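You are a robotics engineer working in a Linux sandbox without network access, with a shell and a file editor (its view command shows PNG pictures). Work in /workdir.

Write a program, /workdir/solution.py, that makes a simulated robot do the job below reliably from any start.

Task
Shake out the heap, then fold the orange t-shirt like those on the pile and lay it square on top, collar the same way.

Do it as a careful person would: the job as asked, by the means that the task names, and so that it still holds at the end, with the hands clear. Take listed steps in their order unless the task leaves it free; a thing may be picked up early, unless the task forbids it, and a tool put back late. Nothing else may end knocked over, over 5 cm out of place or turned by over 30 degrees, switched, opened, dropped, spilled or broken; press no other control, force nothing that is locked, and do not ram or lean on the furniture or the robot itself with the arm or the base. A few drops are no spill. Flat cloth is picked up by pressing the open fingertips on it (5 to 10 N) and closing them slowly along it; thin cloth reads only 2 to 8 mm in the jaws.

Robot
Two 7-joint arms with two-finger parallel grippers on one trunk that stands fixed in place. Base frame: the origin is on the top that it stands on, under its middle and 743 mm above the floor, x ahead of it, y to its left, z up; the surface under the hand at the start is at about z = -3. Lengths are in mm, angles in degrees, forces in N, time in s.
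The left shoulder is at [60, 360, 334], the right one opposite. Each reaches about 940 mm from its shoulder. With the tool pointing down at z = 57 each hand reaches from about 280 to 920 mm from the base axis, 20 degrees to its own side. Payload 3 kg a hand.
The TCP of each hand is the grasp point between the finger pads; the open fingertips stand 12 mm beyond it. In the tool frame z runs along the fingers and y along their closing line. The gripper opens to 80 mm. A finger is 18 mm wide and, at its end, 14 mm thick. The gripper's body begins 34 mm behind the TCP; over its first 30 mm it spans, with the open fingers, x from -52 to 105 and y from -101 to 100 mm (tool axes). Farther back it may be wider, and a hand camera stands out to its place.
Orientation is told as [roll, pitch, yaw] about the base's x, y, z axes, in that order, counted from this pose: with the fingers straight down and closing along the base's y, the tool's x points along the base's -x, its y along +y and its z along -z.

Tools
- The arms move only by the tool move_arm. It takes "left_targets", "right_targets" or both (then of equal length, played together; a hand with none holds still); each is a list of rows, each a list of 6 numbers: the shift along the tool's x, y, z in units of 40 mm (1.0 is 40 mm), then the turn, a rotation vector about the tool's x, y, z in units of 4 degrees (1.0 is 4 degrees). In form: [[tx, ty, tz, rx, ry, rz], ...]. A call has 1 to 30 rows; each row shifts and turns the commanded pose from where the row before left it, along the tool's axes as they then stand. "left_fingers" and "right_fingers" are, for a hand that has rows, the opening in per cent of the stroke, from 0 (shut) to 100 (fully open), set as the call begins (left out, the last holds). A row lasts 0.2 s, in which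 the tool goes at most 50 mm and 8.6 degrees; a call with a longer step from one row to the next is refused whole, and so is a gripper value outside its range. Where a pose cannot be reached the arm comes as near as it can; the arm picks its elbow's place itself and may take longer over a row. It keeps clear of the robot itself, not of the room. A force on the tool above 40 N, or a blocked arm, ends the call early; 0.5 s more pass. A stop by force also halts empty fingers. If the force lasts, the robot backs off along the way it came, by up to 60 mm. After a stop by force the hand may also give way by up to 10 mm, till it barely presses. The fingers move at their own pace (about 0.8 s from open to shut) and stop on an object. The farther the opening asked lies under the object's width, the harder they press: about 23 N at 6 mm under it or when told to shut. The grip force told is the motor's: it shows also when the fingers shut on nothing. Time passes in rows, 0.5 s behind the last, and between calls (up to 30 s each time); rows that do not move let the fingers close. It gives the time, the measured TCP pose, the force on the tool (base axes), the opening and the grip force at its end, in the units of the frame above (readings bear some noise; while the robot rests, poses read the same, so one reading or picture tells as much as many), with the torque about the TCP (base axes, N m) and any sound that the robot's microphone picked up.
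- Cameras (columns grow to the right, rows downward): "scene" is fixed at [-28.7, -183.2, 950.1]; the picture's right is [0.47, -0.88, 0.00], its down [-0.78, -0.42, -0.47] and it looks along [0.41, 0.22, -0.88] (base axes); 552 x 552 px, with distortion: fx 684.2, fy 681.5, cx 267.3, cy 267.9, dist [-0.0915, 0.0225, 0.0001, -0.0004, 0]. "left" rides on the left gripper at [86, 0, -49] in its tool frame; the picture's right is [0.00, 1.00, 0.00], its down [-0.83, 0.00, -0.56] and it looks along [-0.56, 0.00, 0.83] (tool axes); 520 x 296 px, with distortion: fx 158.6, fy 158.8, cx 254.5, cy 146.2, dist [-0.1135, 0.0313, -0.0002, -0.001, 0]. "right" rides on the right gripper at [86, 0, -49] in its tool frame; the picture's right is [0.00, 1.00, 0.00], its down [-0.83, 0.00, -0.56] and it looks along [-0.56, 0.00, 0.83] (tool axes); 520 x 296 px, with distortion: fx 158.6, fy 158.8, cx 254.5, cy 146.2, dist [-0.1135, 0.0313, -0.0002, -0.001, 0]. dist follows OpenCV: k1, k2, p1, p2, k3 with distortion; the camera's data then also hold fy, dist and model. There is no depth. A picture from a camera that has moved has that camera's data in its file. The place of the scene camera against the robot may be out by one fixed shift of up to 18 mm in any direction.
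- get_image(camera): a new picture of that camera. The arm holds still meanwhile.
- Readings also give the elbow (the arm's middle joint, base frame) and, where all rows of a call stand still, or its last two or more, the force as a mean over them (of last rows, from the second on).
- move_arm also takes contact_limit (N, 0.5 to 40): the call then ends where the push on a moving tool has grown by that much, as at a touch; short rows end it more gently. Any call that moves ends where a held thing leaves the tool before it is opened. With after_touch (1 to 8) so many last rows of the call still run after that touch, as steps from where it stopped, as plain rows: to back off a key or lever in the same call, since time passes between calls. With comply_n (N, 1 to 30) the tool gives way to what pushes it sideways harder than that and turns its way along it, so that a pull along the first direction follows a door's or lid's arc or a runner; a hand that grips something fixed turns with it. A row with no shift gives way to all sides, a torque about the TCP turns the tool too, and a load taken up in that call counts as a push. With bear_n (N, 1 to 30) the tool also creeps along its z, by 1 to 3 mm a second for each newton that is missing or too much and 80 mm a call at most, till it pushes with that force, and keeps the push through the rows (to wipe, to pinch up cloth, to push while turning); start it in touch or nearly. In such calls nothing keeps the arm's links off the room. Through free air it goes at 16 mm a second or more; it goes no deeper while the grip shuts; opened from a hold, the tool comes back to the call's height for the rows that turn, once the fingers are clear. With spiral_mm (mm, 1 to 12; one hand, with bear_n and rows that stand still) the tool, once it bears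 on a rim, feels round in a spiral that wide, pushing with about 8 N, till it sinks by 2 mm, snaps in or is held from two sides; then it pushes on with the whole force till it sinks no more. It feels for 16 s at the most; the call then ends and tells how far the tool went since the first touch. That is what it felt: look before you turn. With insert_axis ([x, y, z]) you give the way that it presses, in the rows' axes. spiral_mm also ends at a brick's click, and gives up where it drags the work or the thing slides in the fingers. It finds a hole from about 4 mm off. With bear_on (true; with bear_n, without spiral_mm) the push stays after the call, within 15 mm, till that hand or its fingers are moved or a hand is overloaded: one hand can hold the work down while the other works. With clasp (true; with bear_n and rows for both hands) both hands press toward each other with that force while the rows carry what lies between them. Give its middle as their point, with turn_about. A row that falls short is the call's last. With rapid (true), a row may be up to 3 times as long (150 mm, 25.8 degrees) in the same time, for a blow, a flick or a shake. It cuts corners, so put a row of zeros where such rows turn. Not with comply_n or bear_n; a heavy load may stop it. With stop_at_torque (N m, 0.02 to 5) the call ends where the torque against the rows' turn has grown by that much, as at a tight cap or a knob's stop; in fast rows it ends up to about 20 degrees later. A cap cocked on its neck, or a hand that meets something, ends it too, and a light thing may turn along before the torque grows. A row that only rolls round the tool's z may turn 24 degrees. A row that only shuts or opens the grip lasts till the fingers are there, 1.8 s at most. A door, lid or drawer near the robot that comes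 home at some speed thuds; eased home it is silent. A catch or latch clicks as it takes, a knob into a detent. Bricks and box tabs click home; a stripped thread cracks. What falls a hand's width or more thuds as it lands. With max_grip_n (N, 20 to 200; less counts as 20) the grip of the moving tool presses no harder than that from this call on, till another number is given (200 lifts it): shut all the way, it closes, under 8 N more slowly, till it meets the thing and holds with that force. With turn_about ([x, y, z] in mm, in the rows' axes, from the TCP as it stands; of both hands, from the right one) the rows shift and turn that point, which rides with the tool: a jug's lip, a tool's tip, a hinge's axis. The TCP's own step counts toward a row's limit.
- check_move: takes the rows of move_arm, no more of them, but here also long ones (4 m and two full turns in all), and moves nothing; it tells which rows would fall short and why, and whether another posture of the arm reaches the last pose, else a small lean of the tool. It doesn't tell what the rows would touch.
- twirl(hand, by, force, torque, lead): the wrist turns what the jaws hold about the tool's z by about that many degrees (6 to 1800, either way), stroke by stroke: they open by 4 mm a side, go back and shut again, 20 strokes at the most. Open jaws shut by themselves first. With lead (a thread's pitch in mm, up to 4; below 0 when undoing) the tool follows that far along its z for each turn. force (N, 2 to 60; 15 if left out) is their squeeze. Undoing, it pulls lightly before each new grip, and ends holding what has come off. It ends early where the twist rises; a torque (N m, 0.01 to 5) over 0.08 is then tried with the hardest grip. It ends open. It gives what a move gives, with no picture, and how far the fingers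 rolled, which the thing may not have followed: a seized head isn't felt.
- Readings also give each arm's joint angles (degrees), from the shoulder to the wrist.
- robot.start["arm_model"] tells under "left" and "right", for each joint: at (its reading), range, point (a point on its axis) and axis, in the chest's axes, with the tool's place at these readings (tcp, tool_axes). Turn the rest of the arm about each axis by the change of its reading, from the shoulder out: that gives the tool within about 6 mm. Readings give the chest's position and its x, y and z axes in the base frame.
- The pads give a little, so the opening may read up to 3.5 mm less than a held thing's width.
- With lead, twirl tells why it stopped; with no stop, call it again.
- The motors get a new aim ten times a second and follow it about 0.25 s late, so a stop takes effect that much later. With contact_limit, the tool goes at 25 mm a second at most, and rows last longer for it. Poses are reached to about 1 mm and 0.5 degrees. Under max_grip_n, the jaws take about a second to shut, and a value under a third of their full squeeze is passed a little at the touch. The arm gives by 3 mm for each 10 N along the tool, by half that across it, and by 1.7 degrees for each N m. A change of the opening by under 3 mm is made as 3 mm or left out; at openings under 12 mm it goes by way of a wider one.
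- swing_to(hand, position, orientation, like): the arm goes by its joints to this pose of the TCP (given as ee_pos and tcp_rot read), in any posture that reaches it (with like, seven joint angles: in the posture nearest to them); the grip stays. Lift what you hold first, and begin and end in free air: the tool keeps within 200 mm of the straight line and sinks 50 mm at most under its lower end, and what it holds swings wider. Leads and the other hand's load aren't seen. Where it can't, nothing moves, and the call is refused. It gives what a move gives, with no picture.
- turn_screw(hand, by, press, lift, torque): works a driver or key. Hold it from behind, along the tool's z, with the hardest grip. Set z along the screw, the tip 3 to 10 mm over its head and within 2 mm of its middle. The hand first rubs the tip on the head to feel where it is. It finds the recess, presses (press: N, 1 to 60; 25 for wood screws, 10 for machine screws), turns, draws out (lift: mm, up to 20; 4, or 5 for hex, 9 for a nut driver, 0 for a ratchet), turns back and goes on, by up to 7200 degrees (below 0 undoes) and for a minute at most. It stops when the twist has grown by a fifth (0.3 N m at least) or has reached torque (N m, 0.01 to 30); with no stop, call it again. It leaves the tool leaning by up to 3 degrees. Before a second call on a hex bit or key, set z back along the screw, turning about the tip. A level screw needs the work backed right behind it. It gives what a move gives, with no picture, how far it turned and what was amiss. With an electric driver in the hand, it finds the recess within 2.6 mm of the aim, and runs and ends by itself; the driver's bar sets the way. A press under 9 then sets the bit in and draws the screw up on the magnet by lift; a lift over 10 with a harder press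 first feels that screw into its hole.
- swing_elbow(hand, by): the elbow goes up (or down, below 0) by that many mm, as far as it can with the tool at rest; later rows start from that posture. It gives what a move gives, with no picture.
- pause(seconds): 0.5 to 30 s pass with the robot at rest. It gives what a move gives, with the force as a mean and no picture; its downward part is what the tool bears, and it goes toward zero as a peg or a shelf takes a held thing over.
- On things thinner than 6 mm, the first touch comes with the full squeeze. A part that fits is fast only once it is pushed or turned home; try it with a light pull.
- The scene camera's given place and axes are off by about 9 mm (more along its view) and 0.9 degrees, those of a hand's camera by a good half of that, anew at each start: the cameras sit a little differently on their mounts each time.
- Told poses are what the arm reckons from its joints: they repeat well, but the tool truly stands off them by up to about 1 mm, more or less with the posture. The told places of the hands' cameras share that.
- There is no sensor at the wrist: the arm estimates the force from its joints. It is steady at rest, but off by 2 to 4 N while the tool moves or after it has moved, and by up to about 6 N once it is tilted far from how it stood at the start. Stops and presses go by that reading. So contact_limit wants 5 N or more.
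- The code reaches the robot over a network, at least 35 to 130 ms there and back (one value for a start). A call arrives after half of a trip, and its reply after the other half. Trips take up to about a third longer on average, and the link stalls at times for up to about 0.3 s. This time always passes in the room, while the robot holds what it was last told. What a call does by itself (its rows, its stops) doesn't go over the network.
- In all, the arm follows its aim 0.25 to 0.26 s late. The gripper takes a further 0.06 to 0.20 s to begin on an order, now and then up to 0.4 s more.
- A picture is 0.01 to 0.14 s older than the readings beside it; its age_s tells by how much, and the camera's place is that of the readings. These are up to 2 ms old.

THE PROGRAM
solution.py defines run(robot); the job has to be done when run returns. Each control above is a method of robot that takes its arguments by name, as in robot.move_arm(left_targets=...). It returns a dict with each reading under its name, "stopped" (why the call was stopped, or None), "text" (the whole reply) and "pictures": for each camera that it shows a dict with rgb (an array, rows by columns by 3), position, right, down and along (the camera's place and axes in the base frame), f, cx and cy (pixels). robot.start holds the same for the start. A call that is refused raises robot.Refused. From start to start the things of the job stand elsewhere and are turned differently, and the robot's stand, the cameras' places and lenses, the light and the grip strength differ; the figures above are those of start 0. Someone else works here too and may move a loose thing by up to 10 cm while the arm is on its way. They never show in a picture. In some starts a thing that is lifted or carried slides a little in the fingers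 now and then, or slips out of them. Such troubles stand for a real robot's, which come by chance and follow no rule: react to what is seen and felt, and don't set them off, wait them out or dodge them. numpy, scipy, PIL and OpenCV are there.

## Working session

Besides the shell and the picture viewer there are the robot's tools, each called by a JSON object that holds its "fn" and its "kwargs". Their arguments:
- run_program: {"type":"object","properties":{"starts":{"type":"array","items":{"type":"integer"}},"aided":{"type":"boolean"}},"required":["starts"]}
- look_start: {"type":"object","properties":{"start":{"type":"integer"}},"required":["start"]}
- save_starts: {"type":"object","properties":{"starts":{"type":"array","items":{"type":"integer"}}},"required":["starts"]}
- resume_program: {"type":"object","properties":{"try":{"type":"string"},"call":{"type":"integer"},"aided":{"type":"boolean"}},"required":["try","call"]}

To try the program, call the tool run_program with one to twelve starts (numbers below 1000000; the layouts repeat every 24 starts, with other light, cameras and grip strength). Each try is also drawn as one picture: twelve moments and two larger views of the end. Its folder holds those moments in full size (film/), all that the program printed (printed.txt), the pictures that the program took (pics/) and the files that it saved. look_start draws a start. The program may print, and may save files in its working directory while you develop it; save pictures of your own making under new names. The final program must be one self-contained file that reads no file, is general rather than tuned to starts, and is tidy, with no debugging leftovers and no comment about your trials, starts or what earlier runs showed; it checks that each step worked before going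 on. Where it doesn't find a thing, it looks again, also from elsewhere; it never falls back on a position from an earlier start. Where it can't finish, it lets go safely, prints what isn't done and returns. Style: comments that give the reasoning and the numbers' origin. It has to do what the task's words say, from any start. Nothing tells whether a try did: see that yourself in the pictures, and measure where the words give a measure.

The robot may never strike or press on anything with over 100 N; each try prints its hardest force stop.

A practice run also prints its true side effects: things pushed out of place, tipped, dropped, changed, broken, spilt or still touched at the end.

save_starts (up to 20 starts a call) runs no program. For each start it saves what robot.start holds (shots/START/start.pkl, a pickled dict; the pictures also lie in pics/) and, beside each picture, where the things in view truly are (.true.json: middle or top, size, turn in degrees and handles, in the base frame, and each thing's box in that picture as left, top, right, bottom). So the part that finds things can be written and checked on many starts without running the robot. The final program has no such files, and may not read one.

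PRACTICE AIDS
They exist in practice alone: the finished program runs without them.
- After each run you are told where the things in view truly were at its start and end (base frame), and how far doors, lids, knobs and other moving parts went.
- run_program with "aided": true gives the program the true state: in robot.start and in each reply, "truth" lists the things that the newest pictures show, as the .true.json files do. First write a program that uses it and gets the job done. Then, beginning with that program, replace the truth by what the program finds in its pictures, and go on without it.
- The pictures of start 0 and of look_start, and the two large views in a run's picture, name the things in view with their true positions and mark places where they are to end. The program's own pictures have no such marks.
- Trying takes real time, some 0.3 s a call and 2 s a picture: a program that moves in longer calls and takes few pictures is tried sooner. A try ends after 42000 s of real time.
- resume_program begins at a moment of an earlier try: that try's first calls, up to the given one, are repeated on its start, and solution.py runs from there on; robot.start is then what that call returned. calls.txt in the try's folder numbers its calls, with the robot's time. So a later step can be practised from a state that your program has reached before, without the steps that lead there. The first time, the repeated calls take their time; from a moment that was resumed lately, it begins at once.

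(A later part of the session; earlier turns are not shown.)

```bash
cd /workdir && cat dev/hook.py dev/t15.py dev/t16.py dev/dry.py dev/dry0.py dev/simhook.py dev/sim.py dev/ed.py dev/build.sh
```

```text
# ======== dev only
import os, pickle, time, traceback
_T0=time.time(); _LOG=open('log.txt','w',buffering=1); _N=[0]; _TRUTH={}
def log(*a): _LOG.write(f'[{time.time()-_T0:.0f}s] '+' '.join(map(str,a))+'\n')
def startno(): return int(os.getcwd().split('start')[-1].split('_')[0])
np.set_printoptions(precision=1,suppress=True,linewidth=200)
_play=Arms.play
def _play2(self,rows,opening=None,**o):
    try: return _play(self,rows,opening,**o)
    finally:
        r=self.reading
        who=[f.name for f in traceback.extract_stack()[:-1] if 'follow' not in f.name][-2:]
        log(f"t={r['t']}",'>'.join(who[:2]),len(next(iter(rows.values()))),opening,{k:v for k,v in o.items() if k!='rapid'} or '',(r['stopped'] or '')[:90],*[f"{h[0]}:{np.round(self.pose(h),1).tolist()} F{r[h+'_contact_force']} w{r[h+'_gripper_width']}" for h in rows])
Arms.play=_play2
_follow=Arms.follow
def _follow2(self,ways,*a,**k):
    try: return _follow(self,ways,*a,**k)
    except Trouble as e:
        log('FAIL',e,{h:np.array(w,ndmin=2)[-1] for h,w in ways.items()},self.reading['text'].replace('\n',' | ')); raise
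Arms.follow=_follow2
def _picture(self,hand):
    r=self.robot.get_image(camera=hand)
    for t in r.get('truth') or []: _TRUTH['shirt' if t['name']=='orange t-shirt' else 'pile' if t['centre'][2]>15 else 'low']=t
    return r['pictures'][hand]
Job.picture=_picture
_look=Job.look
def _look2(self,*a,**k):
    _TRUTH.pop('shirt',None)
    c=_look(self,*a,**k); dump(self); return c
def dump(self):
    _N[0]+=1
    pickle.dump(dict(views=[(v.picture,vars(v.camera)) for v in self.views],cams={h:vars(c) for h,c in self.cameras.items()},table=(self.table.origin,self.table.angle),pile=(self.room.pile.origin,self.room.pile.angle),z=self.table_z,truth=dict(_TRUTH),t=self.arms.reading['t']),open(f'look{_N[0]:02d}.pkl','wb'))
    t=_TRUTH.get('shirt')
    log('LOOK',_N[0],t and (t['own_corners'],t['neck'],t['lies_open'],t['top_z']))
Job.look=_look2
def state():
    t=_TRUTH.get('shirt'); return t and t['lies_open']
def _can(self,ways):
    try: t=self.robot.check_move(**{hand+"_targets":self.rows(hand,way) for hand,way in ways.items()})['text']
    except self.robot.Refused as e: t='REFUSED '+str(e)
    ok=t.startswith("every row is in reach")
    if not ok: log('CHECK',t[:300].replace('\n',' | '),{h:np.round(w).tolist() for h,w in ways.items()})
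    return ok
Arms.can_follow=_can
def restore(job,f):
    d=pickle.load(open('/workdir/runs/'+f,'rb')); job.cameras={}
    for h,c in d['cams'].items(): job.cameras[h]=HandCamera.__new__(HandCamera); job.cameras[h].__dict__.update(c)
    job.table,job.table_z=Frame(*d['table']),d['z']; job.room=Room(job.table,Frame(*d['pile'])); job.touches=[d['z']+13]; _TRUTH.update(d['truth'])
_S=[0]
def snap(job,cams,name):
    for c in cams:
        _S[0]+=1; im=job.robot.get_image(camera=c)['pictures'][c]['rgb']
        cv2.imwrite(f'snap{_S[0]:02d}_{name}_{c[0]}.png',np.ascontiguousarray(np.array(im,np.uint8)[...,::-1]))
_run=run
def run(robot):
    try: _run(robot)
    except Exception as e: log(traceback.format_exc()); print('CRASH',repr(e))
def why(room,ways):
    W={hand: np.array(ways.get(hand, PARKED[hand][None]),ndmin=2) for hand in HANDS}
    c=dict(zip('jointL mastL selfL jointR mastR selfR arms'.split(),clearances(W)))
    for h,w in ways.items():
        c['pile'+h[0]]=room.over_pile(w); c['fing'+h[0]]=room.grid.sample(room.for_fingers,w[:1,:2])
        sp=norm(elbow_and_wrist(h,w)[1]-SHOULDER[h]); c['far'+h[0]]=WRIST_SPAN[1]-sp-.01; c['near'+h[0]]=sp-WRIST_SPAN[0]-.01
    return ' '.join(f'{k}@{v.argmin()}={v.min():.0f}' for k,v in sorted(c.items(),key=lambda kv:kv[1].min())[:3])
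import sys,pickle,re,collections,glob; sys.path.insert(0,'dev')
from sol import *
np.set_printoptions(precision=0,suppress=True,linewidth=200)
D=sum((pickle.load(open(f,'rb')) for f in glob.glob('runs/035_*/cal.pkl')),[])
N='jointL mastL selfL jointR mastR selfR arms'.split()
S=[]  # kind, ways, J, first failing row, reason
for kind,W,J,t in D:
    if J is None: continue
    m=[(int(a),h,b) for h,a,b in re.findall(r'(left|right) hand would fall short: [^(]*\(row (\d+): ([^;]*);',t)]
    S.append((kind,W,J,*((min(m)[0]-1,min(m)[1],min(m)[2]) if m else (99,'','ok'))))
if __name__=='__main__':
    print(collections.Counter((k,J is None) for k,W,J,t in D))
    T=collections.defaultdict(list)
    for kind,W,J,r,h,why in S:
        if 0<r<99:
            c=np.array(clearances(W))[:,r-1:r+1].mean(1); T[why[-22:],N[c.argmin()][:4]].append(c.min())
    for k,v in sorted(T.items()):
        if len(v)>12: print(k,len(v),np.percentile(v,[5,25,50,75,95]))
    print(pickle.load(open('runs/035_start5/arm.pkl','rb'))['right'])
    J=np.array([s[2][h] for s in S[::14] for h in HANDS]); print(np.percentile(J,[2,16,50,84,98],axis=0))
from t15 import *
from scipy.special import logsumexp
X={h:[] for h in HANDS}; Y=[]
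rng=np.random.default_rng(0)
for kind,W,J,r,h,why in S:
    if 0<r<99 and 'meet' in why:
        for k in HANDS: X[k].append(W[k][r-1:r+1].mean(0))
        Y.append(1)
    elif r>3:
        c=np.array(clearances(W))[[1,2,4,5,6],:min(r,24)].min(0); i=c.argmin()
        if c[i]<25:
            for k in HANDS: X[k].append(W[k][i])
            Y.append(0)
X={h:np.array(v) for h,v in X.items()}; Y=np.array(Y)>0; print(Y.sum(),(~Y).sum())
MIR=int(sys.argv[1])
F={}
for h in HANDS:
    p=X[h]; ax=tool_axes(p); e,w=elbow_and_wrist(h,p); s=np.broadcast_to(SHOULDER[h],e.shape)
    off=unit(w-(p[:,:3]-HAND_LENGTH*ax[...,2])); lat=np.cross(ax[...,2],off)*(SIDE[h] if MIR else 1)
    lat2=unit(np.cross(e-s,w-e))
    def fr(a,b,l): u=unit(b-a); return np.stack([u,l,np.cross(u,l)*(SIDE[h] if MIR else 1)],-1)
    F[h]=[(p[:,:3],ax),(w,fr(w,e,lat)),(s,fr(s,e,lat2*(SIDE[h] if MIR else 1))),(s,np.broadcast_to(np.eye(3),ax.shape))]
B0=np.array([[0,0,-5,35],[0,-65,-70,45],[0,65,-70,45],[0,0,-70,50],[80,0,-60,35],[0,0,-140,55],[0,0,-220,60],[0,40,-140,40],[0,-40,-140,40],
 [0,0,0,60],[0,60,0,50],[0,-60,0,50],[110,30,0,60],[200,0,0,65],[300,0,0,70],
 [327,0,0,100],[163,0,0,90],[0,0,0,70],[0,60,0,60],[0,-60,0,60],[0,0,-140,75],[0,0,-280,85]],float)
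L=np.array([0]*9+[1]*6+[2]*5+[3]*2)
def gaps(q,soft):
    B=q[:B0.size].reshape(-1,4); rm,ra,mx=q[B0.size:]
    A={h:np.float32(np.stack([F[h][l][0]+F[h][l][1]@b[:3] for l,b in zip(L,B)],1)) for h in HANDS}; r=np.float32(B[:,3])
    def d(a,ra,b,rb): return (np.sqrt(np.abs((a*a).sum(-1)[...,None]+(b*b).sum(-1)[...,None,:]-2*a@np.swapaxes(b,-1,-2)))-ra[:,None]-rb).reshape(len(Y),-1)
    M=np.float32(MAST_BALLS+[mx,0,0,rm])
    G=np.hstack([d(A['left'],r,A['right'],r+np.float32(ra))]+[d(A[h],r,M[:,:3],M[:,3]) for h in HANDS]+[d(A[h][:,:12],r[:12],A[h][:,-6:],r[-6:]) for h in HANDS])
    m=G.min(1)
    if not soft: return m
    w=np.exp(np.maximum((m[:,None]-G)/soft,-30)); return (w*G).sum(1)/w.sum(1)
q0=np.r_[B0.ravel(),-10,10,0]; q=q0
for soft in (5,2):
    def res(q): g=gaps(q,soft); return np.r_[np.where(Y,g,np.minimum(g,0)),(q-q0)*.3]
    q=optimize.least_squares(res,q,jac=lambda q:optimize.approx_fprime(q,res,.5),loss='soft_l1',f_scale=6,max_nfev=14).x
print(np.c_[L,q[:B0.size].reshape(-1,4)].round().tolist(),q[B0.size:]); g=gaps(q,0); print(np.percentile(g[Y],[5,25,50,75,95,99]),np.percentile(g[~Y],[1,5]))
HEAP=[None]
def _sv(self):
    global View,find_print
    k=View,find_print; View,find_print=_REAL[1:3]; _REAL[0](self); dump_=0
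    t=_TRUTH['pile']; tp=Frame(t['centre'][:2],t['yaw']+90); o=tp.offset_of(self.room.pile); OUT.append('pile(%.1f %.1f %.1f)'%(*o[0],o[1]))
    View,find_print=k; HEAP[0]=self.last_seen; ST.update(pts=self.last_seen+Grid((0,0),90,3).xy.reshape(-1,2),front=False)
    Job.picture=lambda s,h:None
Job.survey=_sv
_f3=Arms.follow
def follow(self,ways,*a,**k):
    W={h:np.array(w,float,ndmin=2) for h,w in ways.items()}
    if HEAP[0] is not None:
        for h,w in W.items():
            near=norm(w[:,:2]-HEAP[0])<300
            if near.any() and (w[:,0]>0).all(): near[:]=True
            w[near&(w[:,0]>0),2]=np.maximum(w[near&(w[:,0]>0),2],105); w[:,2]=np.maximum(w[:,2],25)
    return _f3(self,W,*a,**k)
Arms.follow=follow
Job.press=lambda self,ways,opening,th: self.arms.follow({hand: raised(way[0], th) for hand, way in ways.items()}, CALM, opening)
Arms.opening=lambda s,h:3
Job.let_go=lambda s:s.arms.rise(HANDS,180)
_r4=run
def run(robot):
    _r4(robot); builtins.print(' '.join(OUT))
_REAL=(Job.survey,View,find_print,Job.check_pile); import builtins

TR=[]; OUT=[]; ST={}; RNG=np.random.default_rng(startno())
def print(*a): OUT.append('<'+' '.join(map(str,a))[:60]+'>') if 'is folded and lies' not in a[0] else 0
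_log=log
def log(*a):
    _log(*a)
    if a[0]=='READY': OUT.append(traceback.extract_stack()[-4].name[:2]+str(a[1]))
def dump(s): pass
def _survey(self):
    to,ta,po,pa=pickle.load(open('/workdir/dev/lay.pkl','rb'))[startno()%24]
    self.table=Frame(to,ta); self.room=Room(self.table,Frame(po,pa)); self.last_seen=self.room.middle; self.cameras={h:None for h in HANDS}
    import json; c=json.load(open(f'/workdir/shots/{startno()%24}/pics/000_scene.true.json'))['things'][0]['centre'][:2]
    ST.update(pts=c+Grid((0,0),90,3).xy.reshape(-1,2),front=False)
Job.survey=_survey; View=lambda *a:None; Job.check_pile=lambda *a:None
find_print=lambda v,z,g,r:g.moved(RNG.normal(size=2)*3,RNG.normal())
def _lk(self,spot,closely=False):
    self.view_closely(spot) if closely else self.view_widely(spot)
    g=Grid(self.table.origin,760,3); m=np.zeros(g.shape,bool); m[tuple(np.int32(g.index(ST['pts']).round()).T)]=1; m=~opened(~m,3)
    c=Cloth(g,m,m*1.); c.shows_print=lambda:ST['front']; TR.append(('c',c.edge)); pickle.dump(TR,open('tr.pkl','wb')); return c
Job.look=_lk
def pts(shape): return shape.grid.xy[shape.depth_map>0]
_see=Job.see
def _see2(self,shape,guess): ST.update(pts=guess.to_base(pts(shape)),front=False); return _see(self,shape,guess)
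Job.see=_see2
_sl=Job.shake_and_lay
def _sl2(self,ways,opening):
    _sl(self,ways,opening); W=list(ways.values()); m=np.mean(W,0); f=Frame(m[-2,:2],angle_of(m[-1,:2]-m[-2,:2])); OUT[-1]={60:'T',50:'E',40:'G'}[opening]+OUT[-1][2:]
    if opening==60:
        s=Shape(np.array([[15,10],[-380,90],[-530,RNG.uniform(-60,60)],[-400,-90],[15,-10.]])); ST.update(pts=f.to_base(pts(s)),front=False); return
    if opening==50:
        a,b=np.array([[345,-250],[345,250.]]) if RNG.random()<.25 else np.array([[10,167],[350,-250.]])[::RNG.choice([1,-1])]
        if (FLAT.middle-a)@heading(angle_of(a-b)-90)>0: a,b=a*MIRROR,b*MIRROR
        ST['front']=RNG.random()<.5
    else:
        W.sort(key=lambda w:-f.to_local(w[-2,:2])[1]); P=pts(FLAT); P=P[(FLAT.depth(P)<24)&((abs(P[:,1])>120)&(abs(P[:,0]-180)>130))]
        a,b=(P[norm(ST['lie'].place(P)-w[0,:2]).argmin()] for w in W)
        if (FLAT.middle-a)@heading(angle_of(a-b)-90)>0: a,b=a*MIRROR,b*MIRROR; ST['front']=not ST['front']
        OUT[-1]+='hds'[int(a[0]>200)+int(b[0]>200)]
    t=angle_of(a-b)-90; fr=f.moved(*Frame((a+b)/2,t).offset_of(Frame((0,0),0)))
    ST['lie']=Lie([*fr.to_base(FLAT.middle),fr.angle,t,(a-FLAT.middle)@heading(t) if opening==50 else 999]); ST['pts']=ST['lie'].place(pts(FLAT))
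Job.shake_and_lay=_sl2

_gr=Job.get_ready
def get_ready(self,*a):
    w=_gr(self,*a)
    if w: TR.append(('w',w))
    return w
Job.get_ready=get_ready
# offline: kinematic robot + idealised cloth, to test the planners on all layouts
import sys,os,time,pickle; sys.path.insert(0,'/workdir/dev')
from fake import Fake
import numpy as np
def go(n):
    os.makedirs(f'/tmp/f_start{n}',exist_ok=True); os.chdir(f'/tmp/f_start{n}')
    src=open('/workdir/dev/sol.py').read()+open('/workdir/dev/hook.py').read()+open('/workdir/dev/simhook.py').read()
    open('s.py','w').write(src); g={}; exec(compile(src,f'/tmp/f_start{n}/s.py','exec'),g); t=time.time(); g['run'](Fake(int(n)%24))
    return '%s %ds '%(n,time.time()-t)+' '.join(g['OUT'])
if __name__=='__main__':
    from multiprocessing import Pool
    for r in Pool(2).imap(go,sys.argv[1:]): print(r)
def sub(f,a,b):
    s=open(f).read(); assert a in s,(f,a); open(f,'w').write(s.replace(a,b))
def between(f,a,b,new):
    s=open(f).read(); i=s.index(a); j=s.index(b,i) if b else len(s); open(f,'w').write(s[:i]+new+s[j:])
B,A,V,S,P,J=['/workdir/src/'+n+'.py' for n in ('10_base','20_arms','30_vision','35_shirt','40_plan','50_job')]
#!/bin/bash
# build.sh [devhook.py]: joins the parts into solution.py
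cd /workdir; cat src/[0-9]*.py > dev/sol.py; cat dev/sol.py "$@" > solution.py; python3 -m py_compile solution.py
```

```bash
cd /workdir && cat > dev/t17.py <<'E'
exec(open('dev/t16.py').read().split('B0=np.array')[0].replace('from t15','import sys; sys.path.insert(0,"dev")\nfrom t15'))
names='tip bodyy bodyr mid cam upy upr top wy wr w0 wy2 wr2 fore elby elbr upper shy shr base mast'.split()
q0=np.array([35,70,40,50,35,60,40,60, 80,50,60,-40,50,60, 50,62,75,62,65,100,-10.])
def model(q):
    p=dict(zip(names,q))
    H=[[0,0,-5,p['tip']],[0,-p['bodyy'],-65,p['bodyr']],[0,p['bodyy'],-65,p['bodyr']],[0,0,-70,p['mid']],[80,0,-60,p['cam']],[0,-p['upy'],-140,p['upr']],[0,p['upy'],-140,p['upr']],[0,0,-220,p['top']]]
    W=[[0,0,0,p['w0']],[0,p['wy'],0,p['wr']],[0,p['wy2'],0,p['wr2']],[100,p['wy']*.7,0,p['wr']],[200,0,0,p['fore']],[300,0,0,p['fore']]]
    U=[[327,p['elby'],0,p['elbr']],[327,-p['elby'],0,p['elbr']],[163,0,0,p['upper']],[0,p['shy'],0,p['shr']],[0,-p['shy'],0,p['shr']]]
    return np.array(H+W+U+[[0,0,-230,p['base']]]),[0]*8+[1]*6+[2]*5+[3]
def gaps(q,soft):
    B,L=model(q)
    A={h:np.float32(np.stack([F[h][l][0]+F[h][l][1]@b[:3] for l,b in zip(L,B)],1)) for h in HANDS}; r=np.float32(B[:,3])
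    def d(a,ra,b,rb): return (np.sqrt(np.abs((a*a).sum(-1)[...,None]+(b*b).sum(-1)[...,None,:]-2*a@np.swapaxes(b,-1,-2)))-ra[:,None]-rb).reshape(len(Y),-1)
    M=np.float32(MAST_BALLS+[0,0,0,q[-1]])
    G=[d(A['left'],r,A['right'],r)]+[d(A[h],r,M[:,:3],M[:,3]) for h in HANDS]+[d(A[h][:,:9],r[:9],A[h][:,-4:],r[-4:]) for h in HANDS]
    if not soft: return np.array([g.min(1) for g in G]),G[0].argmin(1)
    G=np.hstack(G); m=G.min(1)
    w=np.exp(np.maximum((m[:,None]-G)/soft,-30)); return (w*G).sum(1)/w.sum(1)
q=q0
for soft in (5,2):
    def res(q): g=gaps(q,soft); return np.r_[np.where(Y,g,np.minimum(g,0)),(q-q0)*.3]
    r=optimize.least_squares(res,q,jac=lambda q:optimize.approx_fprime(q,res,.5),loss='soft_l1',f_scale=6,max_nfev=14); q=r.x
print(MIR,r.cost,dict(zip(names,q.round().tolist()))); G,a=gaps(q,0); g=G.min(0)
for k in range(5):
    s=Y&(G.argmin(0)==k)
    if s.any(): print(k,s.sum(),np.percentile(g[s],[5,25,50,75,95,99]))
print(np.percentile(g[~Y],[1,5])); print(collections.Counter(divmod(int(x),20) for x in a[Y&(G.argmin(0)==0)]).most_common(12))
E
export OMP_NUM_THREADS=1 OPENBLAS_NUM_THREADS=1; bash dev/build.sh; (python3 dev/t17.py 0 > /tmp/a0 &  python3 dev/t17.py 1 > /tmp/a1; wait); cat /tmp/a0 /tmp/a1
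```

```text
1949 2917
0 152690.819464528 {'tip': 18.0, 'bodyy': 83.0, 'bodyr': 22.0, 'mid': -17.0, 'cam': 20.0, 'upy': 66.0, 'upr': 16.0, 'top': 44.0, 'wy': 146.0, 'wr': 12.0, 'w0': -34.0, 'wy2': -129.0, 'wr2': 9.0, 'fore': 26.0, 'elby': 124.0, 'elbr': 27.0, 'upper': 8.0, 'shy': 59.0, 'shr': 84.0, 'base': 112.0, 'mast': -8.0}
0 1005 [-24.  -4.   6.  18.  42.  63.]
1 382 [-12.  -5.   1.   9.  21.  26.]
2 323 [-12.  -4.   2.   9.  21.  27.]
3 79 [-12.  -6.   8.  33.  95. 109.]
4 160 [-15.  -2.   5.  19.  54.  96.]
[-43. -20.]
[((10, 7), 94), ((7, 11), 89), ((7, 9), 68), ((2, 18), 53), ((7, 10), 49), ((7, 7), 48), ((18, 2), 42), ((1, 17), 28), ((19, 2), 26), ((2, 17), 26), ((7, 14), 24), ((18, 7), 24)]
1949 2917
1 168249.98518110454 {'tip': 20.0, 'bodyy': 85.0, 'bodyr': 22.0, 'mid': -29.0, 'cam': 22.0, 'upy': 70.0, 'upr': 18.0, 'top': 43.0, 'wy': 118.0, 'wr': 2.0, 'w0': -34.0, 'wy2': -138.0, 'wr2': 14.0, 'fore': 37.0, 'elby': 123.0, 'elbr': 27.0, 'upper': 3.0, 'shy': 59.0, 'shr': 83.0, 'base': 110.0, 'mast': -9.0}
0 1002 [-23.  -5.   7.  21.  47.  65.]
1 398 [-14.  -5.   1.  10.  23.  30.]
2 311 [-11.  -4.   3.  10.  20.  32.]
3 79 [-13.  -6.   8.  33.  94. 107.]
4 159 [-15.  -3.   4.  18.  54.  94.]
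[-45. -21.]
[((7, 10), 96), ((10, 7), 87), ((2, 17), 55), ((7, 7), 42), ((18, 2), 40), ((1, 18), 33), ((7, 9), 32), ((19, 2), 28), ((2, 18), 26), ((7, 15), 24), ((4, 18), 23), ((18, 7), 23)]
```

```bash
cd /workdir && cat > /tmp/p.py <<'E'
import sys; sys.path.insert(0,'/workdir/dev')
from ed import *
between(A,"# Balls [x, y, z, radius] that cover a hand","HAND_CORNERS",'''# Balls [x, y, z, radius] that cover a hand (tool frame) and the mast between the arms, and balls
# [share of the link, offset along the joint's axis, radius] for the arm's links. They are fitted
# to where check_move says that the arms meet, and agree with it to about 20 mm.
HAND_BALLS = np.array([[0, 0, -5, 25], [0, -75, -65, 31], [0, 75, -65, 31], [70, 0, -60, 32],
                       [0, -45, -135, 38], [0, 45, -135, 38], [0, 0, -220, 48]], float)
MAST_BALLS = np.array([[0, 0, 25, 45], [30, 0, 100, 22], [-25, 0, 100, 22], [-80, 0, 100, 22]]
                      + [[-0.2 * (z - 110), 0, z, 20] for z in range(170, 900, 50)], float)
FOREARM_BALLS = ((0, -100, 42), (0, 100, 42), (0.25, -60, 45), (0.25, 60, 45), (0.6, 0, 55))
UPPER_ARM_BALLS = ((0, -90, 52), (0, 90, 52), (0.5, 0, 55), (1, -60, 78), (1, 60, 78))
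''')
between(A,"    balls += [(wrist + share * (elbow - wrist), 70)","    turn = wrist_turn",'''    wrist_axis = unit(np.cross(axes[..., 2], wrist - poses[..., :3]))
    elbow_axis = unit(np.cross(UP, wrist - shoulder))
    balls += [(wrist + share * (elbow - wrist) + aside * wrist_axis, r) for share, aside, r in FOREARM_BALLS]
    balls += [(elbow + share * (shoulder - elbow) + aside * elbow_axis, r) for share, aside, r in UPPER_ARM_BALLS]
    balls.append((np.broadcast_to(shoulder - 230 * UP, elbow.shape), 105))
''')
between(A,"    # A hand meets its own shoulder from","def clearances",'''    return [slack, gap(shape, (MAST_BALLS[:, :3], MAST_BALLS[:, 3])),
            gap((at[..., :7, :], radii[:7]), (at[..., -4:, :], radii[-4:]))]


''')
sub(A,"WRIST_SPAN = (210, 712) ","WRIST_SPAN = (225, 716) ")
sub(A,"(WRIST_SPAN[0] + 30) ** 2","(WRIST_SPAN[0] + 22) ** 2")
E
python3 /tmp/p.py; bash dev/build.sh; python3 dev/t15.py | head -20 | cut -c1-200; cat dev/fake.py; cat dev/t12.py
```

```text
Counter({(4, False): 1344, (3, False): 1246, (5, False): 1176, (1, False): 1148, (2, False): 1050, (0, False): 1022, (0, True): 30, (2, True): 25, (1, True): 20, (5, True): 11, (3, True): 9, (4, True)
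(" meet the robot's body", 'arms') 196 [-53. -30. -11.  -1.  15.]
(" meet the robot's body", 'join') 234 [-56. -43. -26. -15.  -3.]
(" meet the robot's body", 'mast') 608 [-38. -16.  -6.   1.  12.]
(" meet the robot's body", 'self') 62 [-21. -10.  -1.   9.  20.]
('(1 is at the shoulder)', 'join') 197 [-76. -55. -47. -33.  -9.]
('the arm is stretched', 'arms') 59 [-67. -45. -36. -21. -10.]
('the arm is stretched', 'join') 82 [-14.  -9.  -8.  -6.  -5.]
('uld meet the other arm', 'arms') 807 [-55. -23.  -6.   4.  19.]
('uld meet the other arm', 'join') 22 [-78. -45. -29.  -2.   9.]
('uld meet the other arm', 'mast') 20 [-29. -15.  -8.   8.  17.]
{'at': [36.41, 12.51, 4.8, 96.68, -1.09, 70.93, 41.51], 'range': [[-164.0, 164.0], [-99.0, 99.0], [-164.0, 164.0], [6.0, 174.0], [-164.0, 164.0], [-33.0, 179.0], [-209.0, 119.0]], 'point': [[60.0, -36
[[ -23.  -76.  -20.   77.  -22.   17. -154.]
 [ -18.  -43.   -4.  111.   -6.   39. -111.]
 [  51.  -18.   -0.  143.   -0.   71.  -19.]
 [ 100.   15.   10.  160.   11.   85.   72.]
 [ 136.   42.   32.  170.   32.  109.  116.]]
# kinematic stand-in for the robot, to catch errors offline
import sys,pickle,numpy as np
from scipy.spatial.transform import Rotation as Rot
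sys.path.insert(0,'/workdir/dev')
from geo import *
class Fake:
    class Refused(Exception): pass
    def __init__(s,n):
        s.start=pickle.load(open(f'/workdir/shots/{n}/start.pkl','rb')); s.r=dict(s.start); P=survey(n)
        s.pics={'left':[P[i] for i in (0,2,4)],'right':[P[i] for i in (1,3,5)]}; s.k={'left':0,'right':0}
    def get_image(s,camera):
        import os
        if camera=='scene': return {'pictures':s.start['pictures']}
        if os.environ.get('LOOK'): return {'pictures':{camera:pickle.load(open('/workdir/runs/'+os.environ['LOOK'],'rb'))['views'][camera=='right'][0]}}
        k=s.k[camera]; s.k[camera]+=1
        return {'pictures':{camera:s.pics[camera][k if k<3 else 0]}}
    def check_move(s,**a): return {'text':'every row is in reach'}
    def swing_to(s,hand,position,orientation,like):
        r=s.r=dict(s.r); r[hand+'_ee_pos']=position; r[hand+'_tcp_rot']=orientation; return r
    def move_arm(s,**a):
        r=s.r=dict(s.r); D=np.diag([-1.,1,-1]); lim=3 if a.get('rapid') else 1
        for h in('left','right'):
            if h+'_targets' not in a: continue
            p=np.array(r[h+'_ee_pos']); R=Rot.from_euler('xyz',r[h+'_tcp_rot'],degrees=True).as_matrix()@D
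            for row in np.array(a[h+'_targets'],float):
                if np.linalg.norm(row[:3])*40>50*lim or np.linalg.norm(row[3:])*4>8.6*lim: raise s.Refused(str(row))
                p=p+R@row[:3]*40; R=R@Rot.from_rotvec(row[3:]*4,degrees=True).as_matrix()
            n=len(a[h+'_targets']); p[2]=max(p[2],11)
            r[h+'_ee_pos']=p.round(1).tolist(); r[h+'_tcp_rot']=Rot.from_matrix(R@D).as_euler('xyz',degrees=True).tolist()
            r[h+'_contact_force']=[0,0,7*(p[2]<12)]
            if h+'_fingers' in a: r[h+'_gripper_width']=max(4,a[h+'_fingers']*.8)
        r['t']=round(r['t']+n*.2+.6,1)
        return r
if __name__=='__main__':
    import os,time
    for n in sys.argv[1:]:
        os.makedirs(f'/tmp/f_start{n}',exist_ok=True); os.chdir(f'/tmp/f_start{n}')
        g={}; exec(compile(open('/workdir/solution.py').read(),'/workdir/solution.py','exec'),g); t=time.time(); print(n,end=' '); g['run'](Fake(int(n)%24)); print(round(time.time()-t,1))
import sys,pickle,os; sys.path.insert(0,'/workdir/dev'); os.chdir('/tmp')
exec(open('/workdir/solution.py').read())
L=[]
def log(*a): L.append(a)
def go(n):
    to,ta,po,pa=pickle.load(open('/workdir/dev/lay.pkl','rb'))[n]; table=Frame(to,ta); room=Room(table,Frame(po,pa)); L.clear()
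    P=list(carry_plans(room,Frame((400,0),pa)))
    return f'{n} {po} {wrap(pa)}\n'+'\n'.join('   '+('Q ' if w['left'][-1,2]>100 else '  ')+' '.join(map(str,l[1:])) for l,(s,w) in sorted(zip(L,P),key=lambda x:-x[1][0])[:3])
from multiprocessing import Pool
for r in Pool(2).map(go,[int(a) for a in sys.argv[1:]]): print(r)
```

```bash
cd /workdir && cat > /tmp/p.py <<'E'
import sys; sys.path.insert(0,'/workdir/dev')
from ed import *
between(A,"    def follow(self, ways","    def rise(",'''    def steps(self, ways, speeds=None):
        """Rows that go straight from pose to pose, all hands in step; without speeds, 30 at most."""
        ways = {hand: np.vstack([self.pose(hand), way]) for hand, way in ways.items()}
        legs = np.array([np.diff(way, axis=0) for way in ways.values()])
        # A row may turn by a degree for each 6 mm that it may go.
        lengths = np.maximum(norm(legs[..., :3]), 6 * norm(legs[..., 3:])).max(0) + 1e-6
        strides = lengths.sum() / (30 - len(lengths)) if speeds is None else ROW_TIME * np.asarray(speeds)
        marks = np.concatenate([leg + np.arange(1, n + 1) / n for leg, n in enumerate(np.ceil(lengths / strides))])
        return {hand: self.rows(hand, along_way(way, marks)) for hand, way in ways.items()}

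    def follow(self, ways, speeds=BRISK, opening=None, **options):
        """Go through the ways' poses, with a speed for each leg or for all."""
        stop = self.play(self.steps(ways, speeds), opening, **options)
        for hand, way in ways.items():
            if not stop and norm(self.pose(hand)[:3] - np.atleast_2d(way)[-1, :3]) > 30:
                raise Trouble(f"the {hand} hand fell short of its aim")
        return stop

    def can_follow(self, ways):
        try:
            reply = self.robot.check_move(**{hand + "_targets": rows for hand, rows in self.steps(ways).items()})
        except self.robot.Refused:
            return False
        return reply["text"].startswith("every row is in reach")

''')
sub('/workdir/dev/hook.py','{hand+"_targets":self.rows(hand,way) for hand,way in ways.items()}','{hand+"_targets":r for hand,r in self.steps(ways).items()}')
sub(P,"def eased(room, course, numbers=()):","def eased(room, course, numbers=(), wanted=AMPLE / 2):")
sub(P,"so that the arms have room all along.","so that the arms have the room wanted.")
sub(P,"rooms = [clearance - AMPLE / 2 for","rooms = [clearance - wanted for")
between(J,"        for score, plan in sorted([plan for","            if least(clearances(ways)) > -25",'''        plans = sorted([plan for plan in plans if plan[0] > least_score], key=lambda plan: -plan[0])
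        for (score, plan), wanted in itertools.product(plans[:10], (AMPLE / 2, 1.5 * AMPLE)):
            _, ways = eased(self.room, lambda _: (plan, []), wanted=wanted)
''')
sub(P,"    if askew(bow) > 12 or (start - end) @ room.pile.x < 0.6 * distance:\n","    if (askew(bow) > 12 or (start - end) @ room.pile.x < 0.6 * distance\n            or room.grid.sample(room.from_robot, path(bow)[:5]).min() < CREASE - 25):\n")
import pickle,numpy as np
L=pickle.load(open('/workdir/dev/lay.pkl','rb'))
for n,v in {0:(526,-571,33),5:(-211,-65,322),7:(435,-476,67),11:(-190,-75,290),12:(582,227,146),14:(-316,-53,303),15:(-260,-53,326),16:(-156,-139,306),17:(-201,-164,322),18:(-196,-147,329),22:(-186,-156,346),23:(332,-363,38)}.items():
    L[n]=(L[n][0],L[n][1],np.array(v[:2],float),v[2])
pickle.dump(L,open('/workdir/dev/lay.pkl','wb'))
for n in range(24): print(n,np.round(L[n][0]),round(L[n][1]),np.round(L[n][2]),round(L[n][3]))
E
python3 /tmp/p.py; bash dev/build.sh dev/hook.py; export OMP_NUM_THREADS=1 OPENBLAS_NUM_THREADS=1; time python3 dev/t12.py 5 11 14 15 16 17 18 22
```

```text
0 [ 330. -220.] 146 [ 526. -571.] 33
1 [270.  90.] 52 [602. 194.] 150
2 [320. -30.] 105 [454. 356.] 210
3 [320. 130.] 35 [676. 156.] 140
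4 [270. 100.] 39 [590. 180.] 110
5 [110.   0.] 40 [-211.  -65.] 322
6 [300. 110.] 42 [584. 130.] 150
7 [ 280. -180.] 137 [ 435. -476.] 67
8 [210.  50.] 85 [398. 250.] 190
9 [190.  70.] 88 [342. 276.] 200
10 [330. 140.] 36 [698. 130.] 120
11 [180.  30.] 31 [-190.  -75.] 290
12 [270. 180.] 42 [582. 227.] 146
13 [360. 160.] 34 [656. 102.] 140
14 [ 20. -20.] 38 [-316.  -53.] 303
15 [120.  20.] 42 [-260.  -53.] 326
16 [140.  20.] 46 [-156. -139.] 306
17 [160.  10.] 42 [-201. -164.] 322
18 [160.   0.] 47 [-196. -147.] 329
19 [180. 130.] 84 [404. 360.] 150
20 [240. -50.] 95 [380. 246.] 170
21 [190. 120.] 102 [312. 404.] 210
22 [100. -50.] 44 [-186. -156.] 346
23 [ 270. -100.] 136 [ 332. -363.] 38
5 [-211.  -65.] -38
   Q -13 [ -1.2   4.6  -8.2  16.2  59.3 -14.2  98.5] ['right', 'left'] [ 2.8 17.  73.4] pilel@7=-0 mastL@7=13 arms@5=15
   Q -14 [ -5.8  33.7 -41.4  36.1  67.1 -13.3  93.5] ['right', 'left'] [ 7.6  9.8 70.7] pilel@7=-0 mastL@7=12 arms@5=15
   Q -14 [ -0.7   1.3  -2.4  15.6  32.9  -2.8 110. ] ['right', 'left'] [ 4.4 18.3 80. ] pilel@7=5 mastL@7=10 arms@5=15
11 [-190.  -75.] -70
   Q -14 [ -0.9   9.2  21.3  44.8  40.1 -44.9  96.2] ['right', 'left'] [29.7 37.5 60.7] mastL@6=12 arms@5=14 jointR@5=15
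   Q -15 [  9.  -11.1   6.5 126.2  29.3 -16.8 104.5] ['right', 'left'] [34.1 38.  69.1] arms@5=11 mastL@5=11 jointR@5=23
   Q -15 [  7.1  -8.7   9.8 127.1  30.3 -16.9 104.7] ['right', 'left'] [32.  36.9 67.5] mastL@6=10 arms@5=13 jointR@5=23
14 [-316.  -53.] -57
   Q -15 [-23.3  18.3  19.5  41.3  63.9 -94.4  87.8] ['right', 'left'] [12.4 63.1 62.7] mastL@7=12 jointR@5=15 arms@5=15
   Q -16 [ -16.2   17.    20.6   49.9   76.7 -100.    79. ] ['right', 'left'] [24.7 61.8 65. ] pilel@7=-2 mastL@9=13 arms@5=14
   Q -16 [ -1.2  16.3  30.1  33.8  64.8 -71.4  98.8] ['right', 'left'] [10.1 67.9 54.4] pilel@7=1 mastL@7=10 jointR@5=15
15 [-260.  -53.] -34
   Q -16 [  0.3  15.8 -15.6  28.9  87.6 -23.7 105.6] ['right', 'left'] [ 5.8 14.2 78.4] pilel@7=-1 mastL@7=13 arms@5=15
   Q -16 [ -0.7   3.3  -4.8  15.3  82.3 -12.6 110. ] ['right', 'left'] [ 3.8 20.1 80. ] pilel@7=9 mastL@7=11 arms@5=19
   Q -18 [  4.4  27.3 -16.8  41.1  89.6 -37.1 109.4] ['right', 'left'] [33.5 19.7 73.3] piler@8=1 arms@6=11 mastL@7=12
16 [-156. -139.] -54
   Q -14 [ -9.6  14.  -27.7  25.2   0.   -0.   86.2] ['right', 'left'] [61.9 18.  70.9] pilel@7=-1 arms@5=11 mastL@5=14
   Q -15 [-24.5  20.8 -31.1  20.3   0.    0.   86.9] ['right', 'left'] [52.9 23.5 70.9] pilel@7=-1 arms@5=4 mastL@5=12
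   Q -16 [ -8.    9.7 -18.6  29.8   0.    0.   85.6] ['right', 'left'] [50.1 24.7 76.1] pilel@7=-1 arms@5=3 mastL@5=10
17 [-201. -164.] -38
   Q -14 [-85.8  33.2 -45.7  96.1   0.    0.   99.2] ['right', 'left'] [28.5 35.4 73.1] pilel@7=-0 mastL@9=14 jointR@7=15
   Q -14 [-69.5  31.7 -46.5  57.2   0.    0.   99.8] ['right', 'left'] [31.6 31.6 74. ] pilel@7=0 arms@5=14 mastL@9=14
   Q -19 [-16.9  35.8 -33.6  89.3   0.    0.   99.5] ['right', 'left'] [26.  56.1 73.5] pilel@7=8 nearr@5=8 jointR@5=8
18 [-196. -147.] -31
   Q -13 [ -2.4  41.2 -53.2  17.7   0.2  -0.1 105. ] ['right', 'left'] [12.1 13.6 80. ] pilel@7=0 mastL@6=15 arms@5=15
   Q -13 [ -2.5  41.6 -43.6  28.6   3.1 -18.3 102.2] ['right', 'left'] [22.6 13.9 75.9] pilel@7=-0 mastL@7=13 arms@5=14
   Q -14 [  0.4  45.7 -39.1  33.2   3.4 -16.8 106.1] ['right', 'left'] [ 7.5 24.6 79.2] pilel@7=-0 mastL@9=13 arms@5=15
22 [-186. -156.] -14
   Q -18 [ -0.1  78.3 -42.3  44.4   0.  -21.1 110. ] ['right', 'left'] [26.5 15.2 80. ] mastL@7=13 arms@8=15 jointL@0=15
   Q -19 [ -1.1  54.1 -32.1  22.5   4.1 -23.1 110. ] ['right', 'left'] [23.9 20.8 80. ] mastL@9=13 jointR@8=15 jointL@0=15
   Q -19 [ -1.7  25.9 -19.3  13.3   0.   31.2 104. ] ['right', 'left'] [32.1 29.2 80. ] pilel@7=0 mastL@7=10 arms@6=12
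real	0m35.008s
user	0m54.920s
sys	0m4.241s
```

```bash
cd /workdir && cat > /tmp/p.py <<'E'
import sys; sys.path.insert(0,'/workdir/dev')
from ed import *
sub(A,'''    slack = np.min([least_span - WRIST_SPAN[0], WRIST_SPAN[1] - norm(wrist - shoulder),
                    4 * (JOINT_RANGE - 3 - turn)], axis=0)          # a degree counts as 4 mm''','''    slack = np.min([least_span - WRIST_SPAN[0], WRIST_SPAN[1] - norm(wrist - shoulder),
                    norm((wrist - shoulder)[..., :2]) - 80,         # over the shoulder, the arm would spin
                    4 * (JOINT_RANGE - 3 - turn)], axis=0)          # a degree counts as 4 mm''')
sub(P,"(0, -80, 80), (10, 0, 200), (short, 0, 260), (0, -100, 100),\n                   (100","(0, -80, 80), (120 if quitter else 10, 0, 200), (short, 0, 260),\n                   (0, -100, 100), (100")
E
python3 /tmp/p.py; bash dev/build.sh dev/hook.py; export OMP_NUM_THREADS=1 OPENBLAS_NUM_THREADS=1; time python3 dev/sim.py $(seq 0 23)
```

```text
0 20s T-22 E33 G19d fo22 fo-11 fo3 ca-60 dr104
1 16s T38 E8 G1d fo14 fo-11 sl-9 fo-3 ca0
2 18s T40 E38 G25d fo23 fo4 sl18 fo25 sl-44 dr-37
3 19s T37 E-5 G14h fo8 sl6 fo12 sl16 fo25 sl-58 ca-4
4 21s T18 E-36 G-16s fo7 sl-6 fo5 sl15 fo22 sl-57 sl-34 sl-33 sl-33 sl-35 <Not done: the folded shirt lies 337 mm off the pile's edges>
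5 20s T38 E35 G27d fo42 fo15 fo-8 sl-41 ca-22 dr18
6 23s T18 E-41 G-19s G-3h fo-7 fo-11 fo-14 sl-62 ca-3
7 16s T-6 E17 G14s fo23 sl10 fo23 sl-8 fo14 sl-9 ca-11 dr52
8 19s T17 E-9 G-5s fo8 sl-6 fo5 sl-1 fo-26 sl-33 ca-3
9 15s T18 E-1 G-5s fo6 sl7 fo17 sl-20 fo-4 ca-5
10 19s T36 E4 G18d fo23 sl5 fo15 sl-11 fo5 sl-54 ca-4
11 19s T40 E35 G25s fo33 fo31 fo-2 ca-23 dr-41
12 29s T21 E-34 G-29d G-4h fo0 sl-16 fo-25 sl7 fo9 sl-54 ca0
13 18s T26 E-8 G-23s fo-3 sl-6 fo-4 sl17 fo5 sl-55 ca-3
14 21s T20 E6 G10d fo24 sl17 fo23 fo3 ca-24 dr33
15 24s T38 E30 G27d fo47 fo2 sl15 fo20 sl-42 ca-24 dr38
16 20s T38 E32 G16s fo23 fo12 sl20 fo24 ca-21
17 17s T40 E36 G39h fo31 fo1 sl22 fo28 ca-32
18 23s T39 E36 G16d fo22 sl19 fo23 sl6 fo24 ca-22
19 15s T17 E-12 G-9s fo-12 fo-11 sl8 fo20 sl-57 ca-4
20 15s T28 E16 G7s fo14 sl16 fo31 sl1 fo17 ca-2
21 17s T36 E35 G15s fo24 sl16 fo24 sl16 fo24 sl-47 ca-13
22 25s T37 E31 G26h fo22 sl16 fo22 sl5 fo8 sl-49 ca-27
23 17s T12 E21 G0d fo0 sl4 fo4 sl3 fo23 sl-23 ca-9 dr-32
real	4m3.127s
user	6m53.767s
sys	0m3.339s
```

```bash
cd /workdir && grep -v "^\[[0-9]*s\] t=\|swing" /tmp/f_start4/log.txt | sed -n '/PRINT/,$p' | cut -c1-200 | head -30; echo;  grep -v "^\[[0-9]*s\] t=\|swing" /tmp/f_start2/log.txt | sed -n '/PRINT/,$p' | cut -c1-200 | head -12; python3 dev/simshow.py /tmp/s.png 2 500 4 2
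```

```text
[18s] PRINT (array([4.9, 0.1]), 0.6234637409883987)
[18s] eased 0 [] ['left'] [0. 0. 0.] pilel@0=16 fingl@0=65 jointL@4=119
[18s] READY -57 ['left'] pilel@0=8 fingl@0=65 jointL@4=119
[18s] SLID (array([-136.2,  -11.8]), 106.64134917004128)
[18s] STACK (array([ 5.4, -4.7]), 0.8652356178652667) (array([-146.4,  262.6]), -30.138873105338405) 338.4042808184147
[19s] eased 0 [] ['left'] [0. 0. 0.] pilel@4=24 fingl@0=114 jointR@0=161
[19s] READY -34 ['left'] pilel@4=24 fingl@0=114 jointR@0=161
[19s] SLID (array([ 5.4, -6. ]), -0.010054867141036539)
[19s] STACK (array([5.6, 4.8]), 0.9401087574602798) (array([-137.5,  256.1]), -29.20881921501916) 329.2649504894553
[20s] eased 0 [] ['left'] [0. 0. 0.] pilel@2=20 fingl@0=105 jointR@0=161
[20s] READY -33 ['left'] pilel@2=20 fingl@0=105 jointR@0=161
[20s] SLID (array([-6. , -4.8]), -0.9301902691876762)
[20s] STACK (array([ 6.4, -4.2]), 2.876192865712426) (array([-141.6,  247.9]), -27.262816618494412) 315.7749329635918
[21s] eased 0 [] ['left'] [0. 0. 0.] pilel@0=16 fingl@0=98 jointR@0=161
[21s] READY -33 ['left'] pilel@0=16 fingl@0=98 jointR@0=161
[21s] SLID (array([-5.6, -3.7]), -2.951380519703889)
[21s] STACK (array([-0.8,  3.3]), 0.2935596671145504) (array([-147.4,  250.5]), -29.92063747108375) 325.69846195869684
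[22s] eased 0 [] ['left'] [0. 0. 0.] pilel@0=26 fingl@0=103 jointR@0=161
[22s] READY -35 ['left'] pilel@0=26 fingl@0=103 jointR@0=161
[22s] SLID (array([-8.5,  6.3]), -1.5006172114308356)
[22s] STACK (array([ 2.3, -2. ]), -0.04855093967023549) (array([-150.7,  257.3]), -31.469805622184822) 336.84442565355846

[18s] PRINT (array([-5.4, -3.5]), 0.3254228368678298)
[18s] eased -3 [] ['right'] [ 8.6 16.8  0.2] arms@4=12 piler@3=23 mastR@4=85
[18s] READY -44 ['right'] arms@4=13 piler@3=23 mastR@4=85
[18s] SLID (array([-134.7,  436.1]), 163.79831093940135)
[18s] STACK (array([-3.1, -2.6]), -0.22839999955621693) (array([323.8,   5.6]), -6.540533861500734) 336.8820386190142
[19s] eased -7 [] ['left'] [26.4  3.2  5.4] pilel@0=-3 jointL@1=15 nearl@5=24
[19s] READY -37 ['left'] pilel@0=-3 jointL@1=15 nearl@5=24
[19s] STACK (array([-2.5, -4.4]), -0.0034010671901398837) (array([-2.5, -4.4]), -0.0034010671901398837) 4.371088846615834
```

View /tmp/s.png

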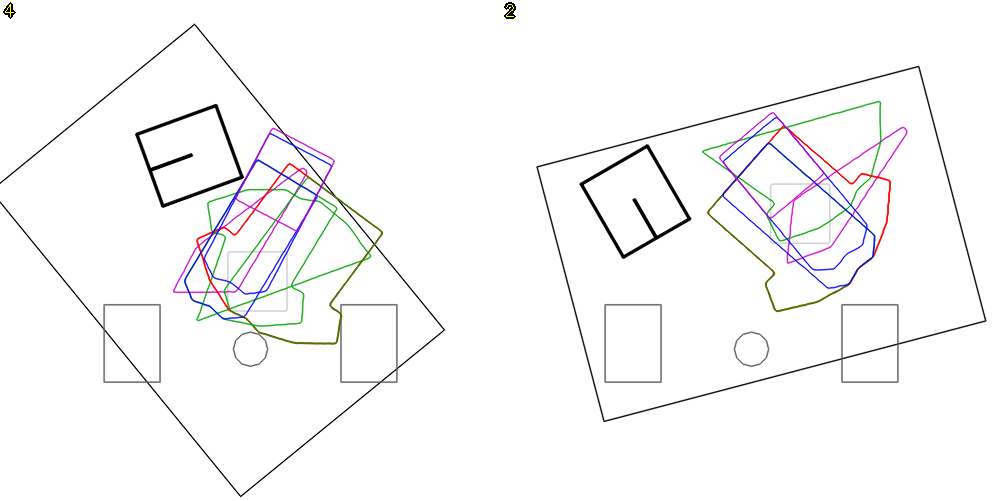

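```bash
cd /workdir && cat > /tmp/p.py <<'E'
import sys; sys.path.insert(0,'/workdir/dev')
from ed import *
sub(P,"1].min() < -60","1].min() < -110")
sub(J,"reach = np.minimum(self.room.holding(pinch_at(*folded_edge((85, -85), 10)), places), AMPLE)","reach = np.minimum(self.room.holding(pinch_at(*folded_edge((85, -85), 10)), places), 10)")
sub(J,"reach - 50 - abs(","reach - 30 - abs(")
E
python3 /tmp/p.py; bash dev/build.sh dev/hook.py; export OMP_NUM_THREADS=1 OPENBLAS_NUM_THREADS=1; python3 dev/sim.py 4 2; bash dev/build.sh dev/hook.py dev/dry0.py dev/simhook.py dev/dry.py
```

```text
4 27s T18 E-36 G-16s fo7 sl-6 fo5 sl15 fo22 ca-17
2 14s T40 E38 G25d fo23 fo4 sl18 fo25 sl-45 dr-46
```

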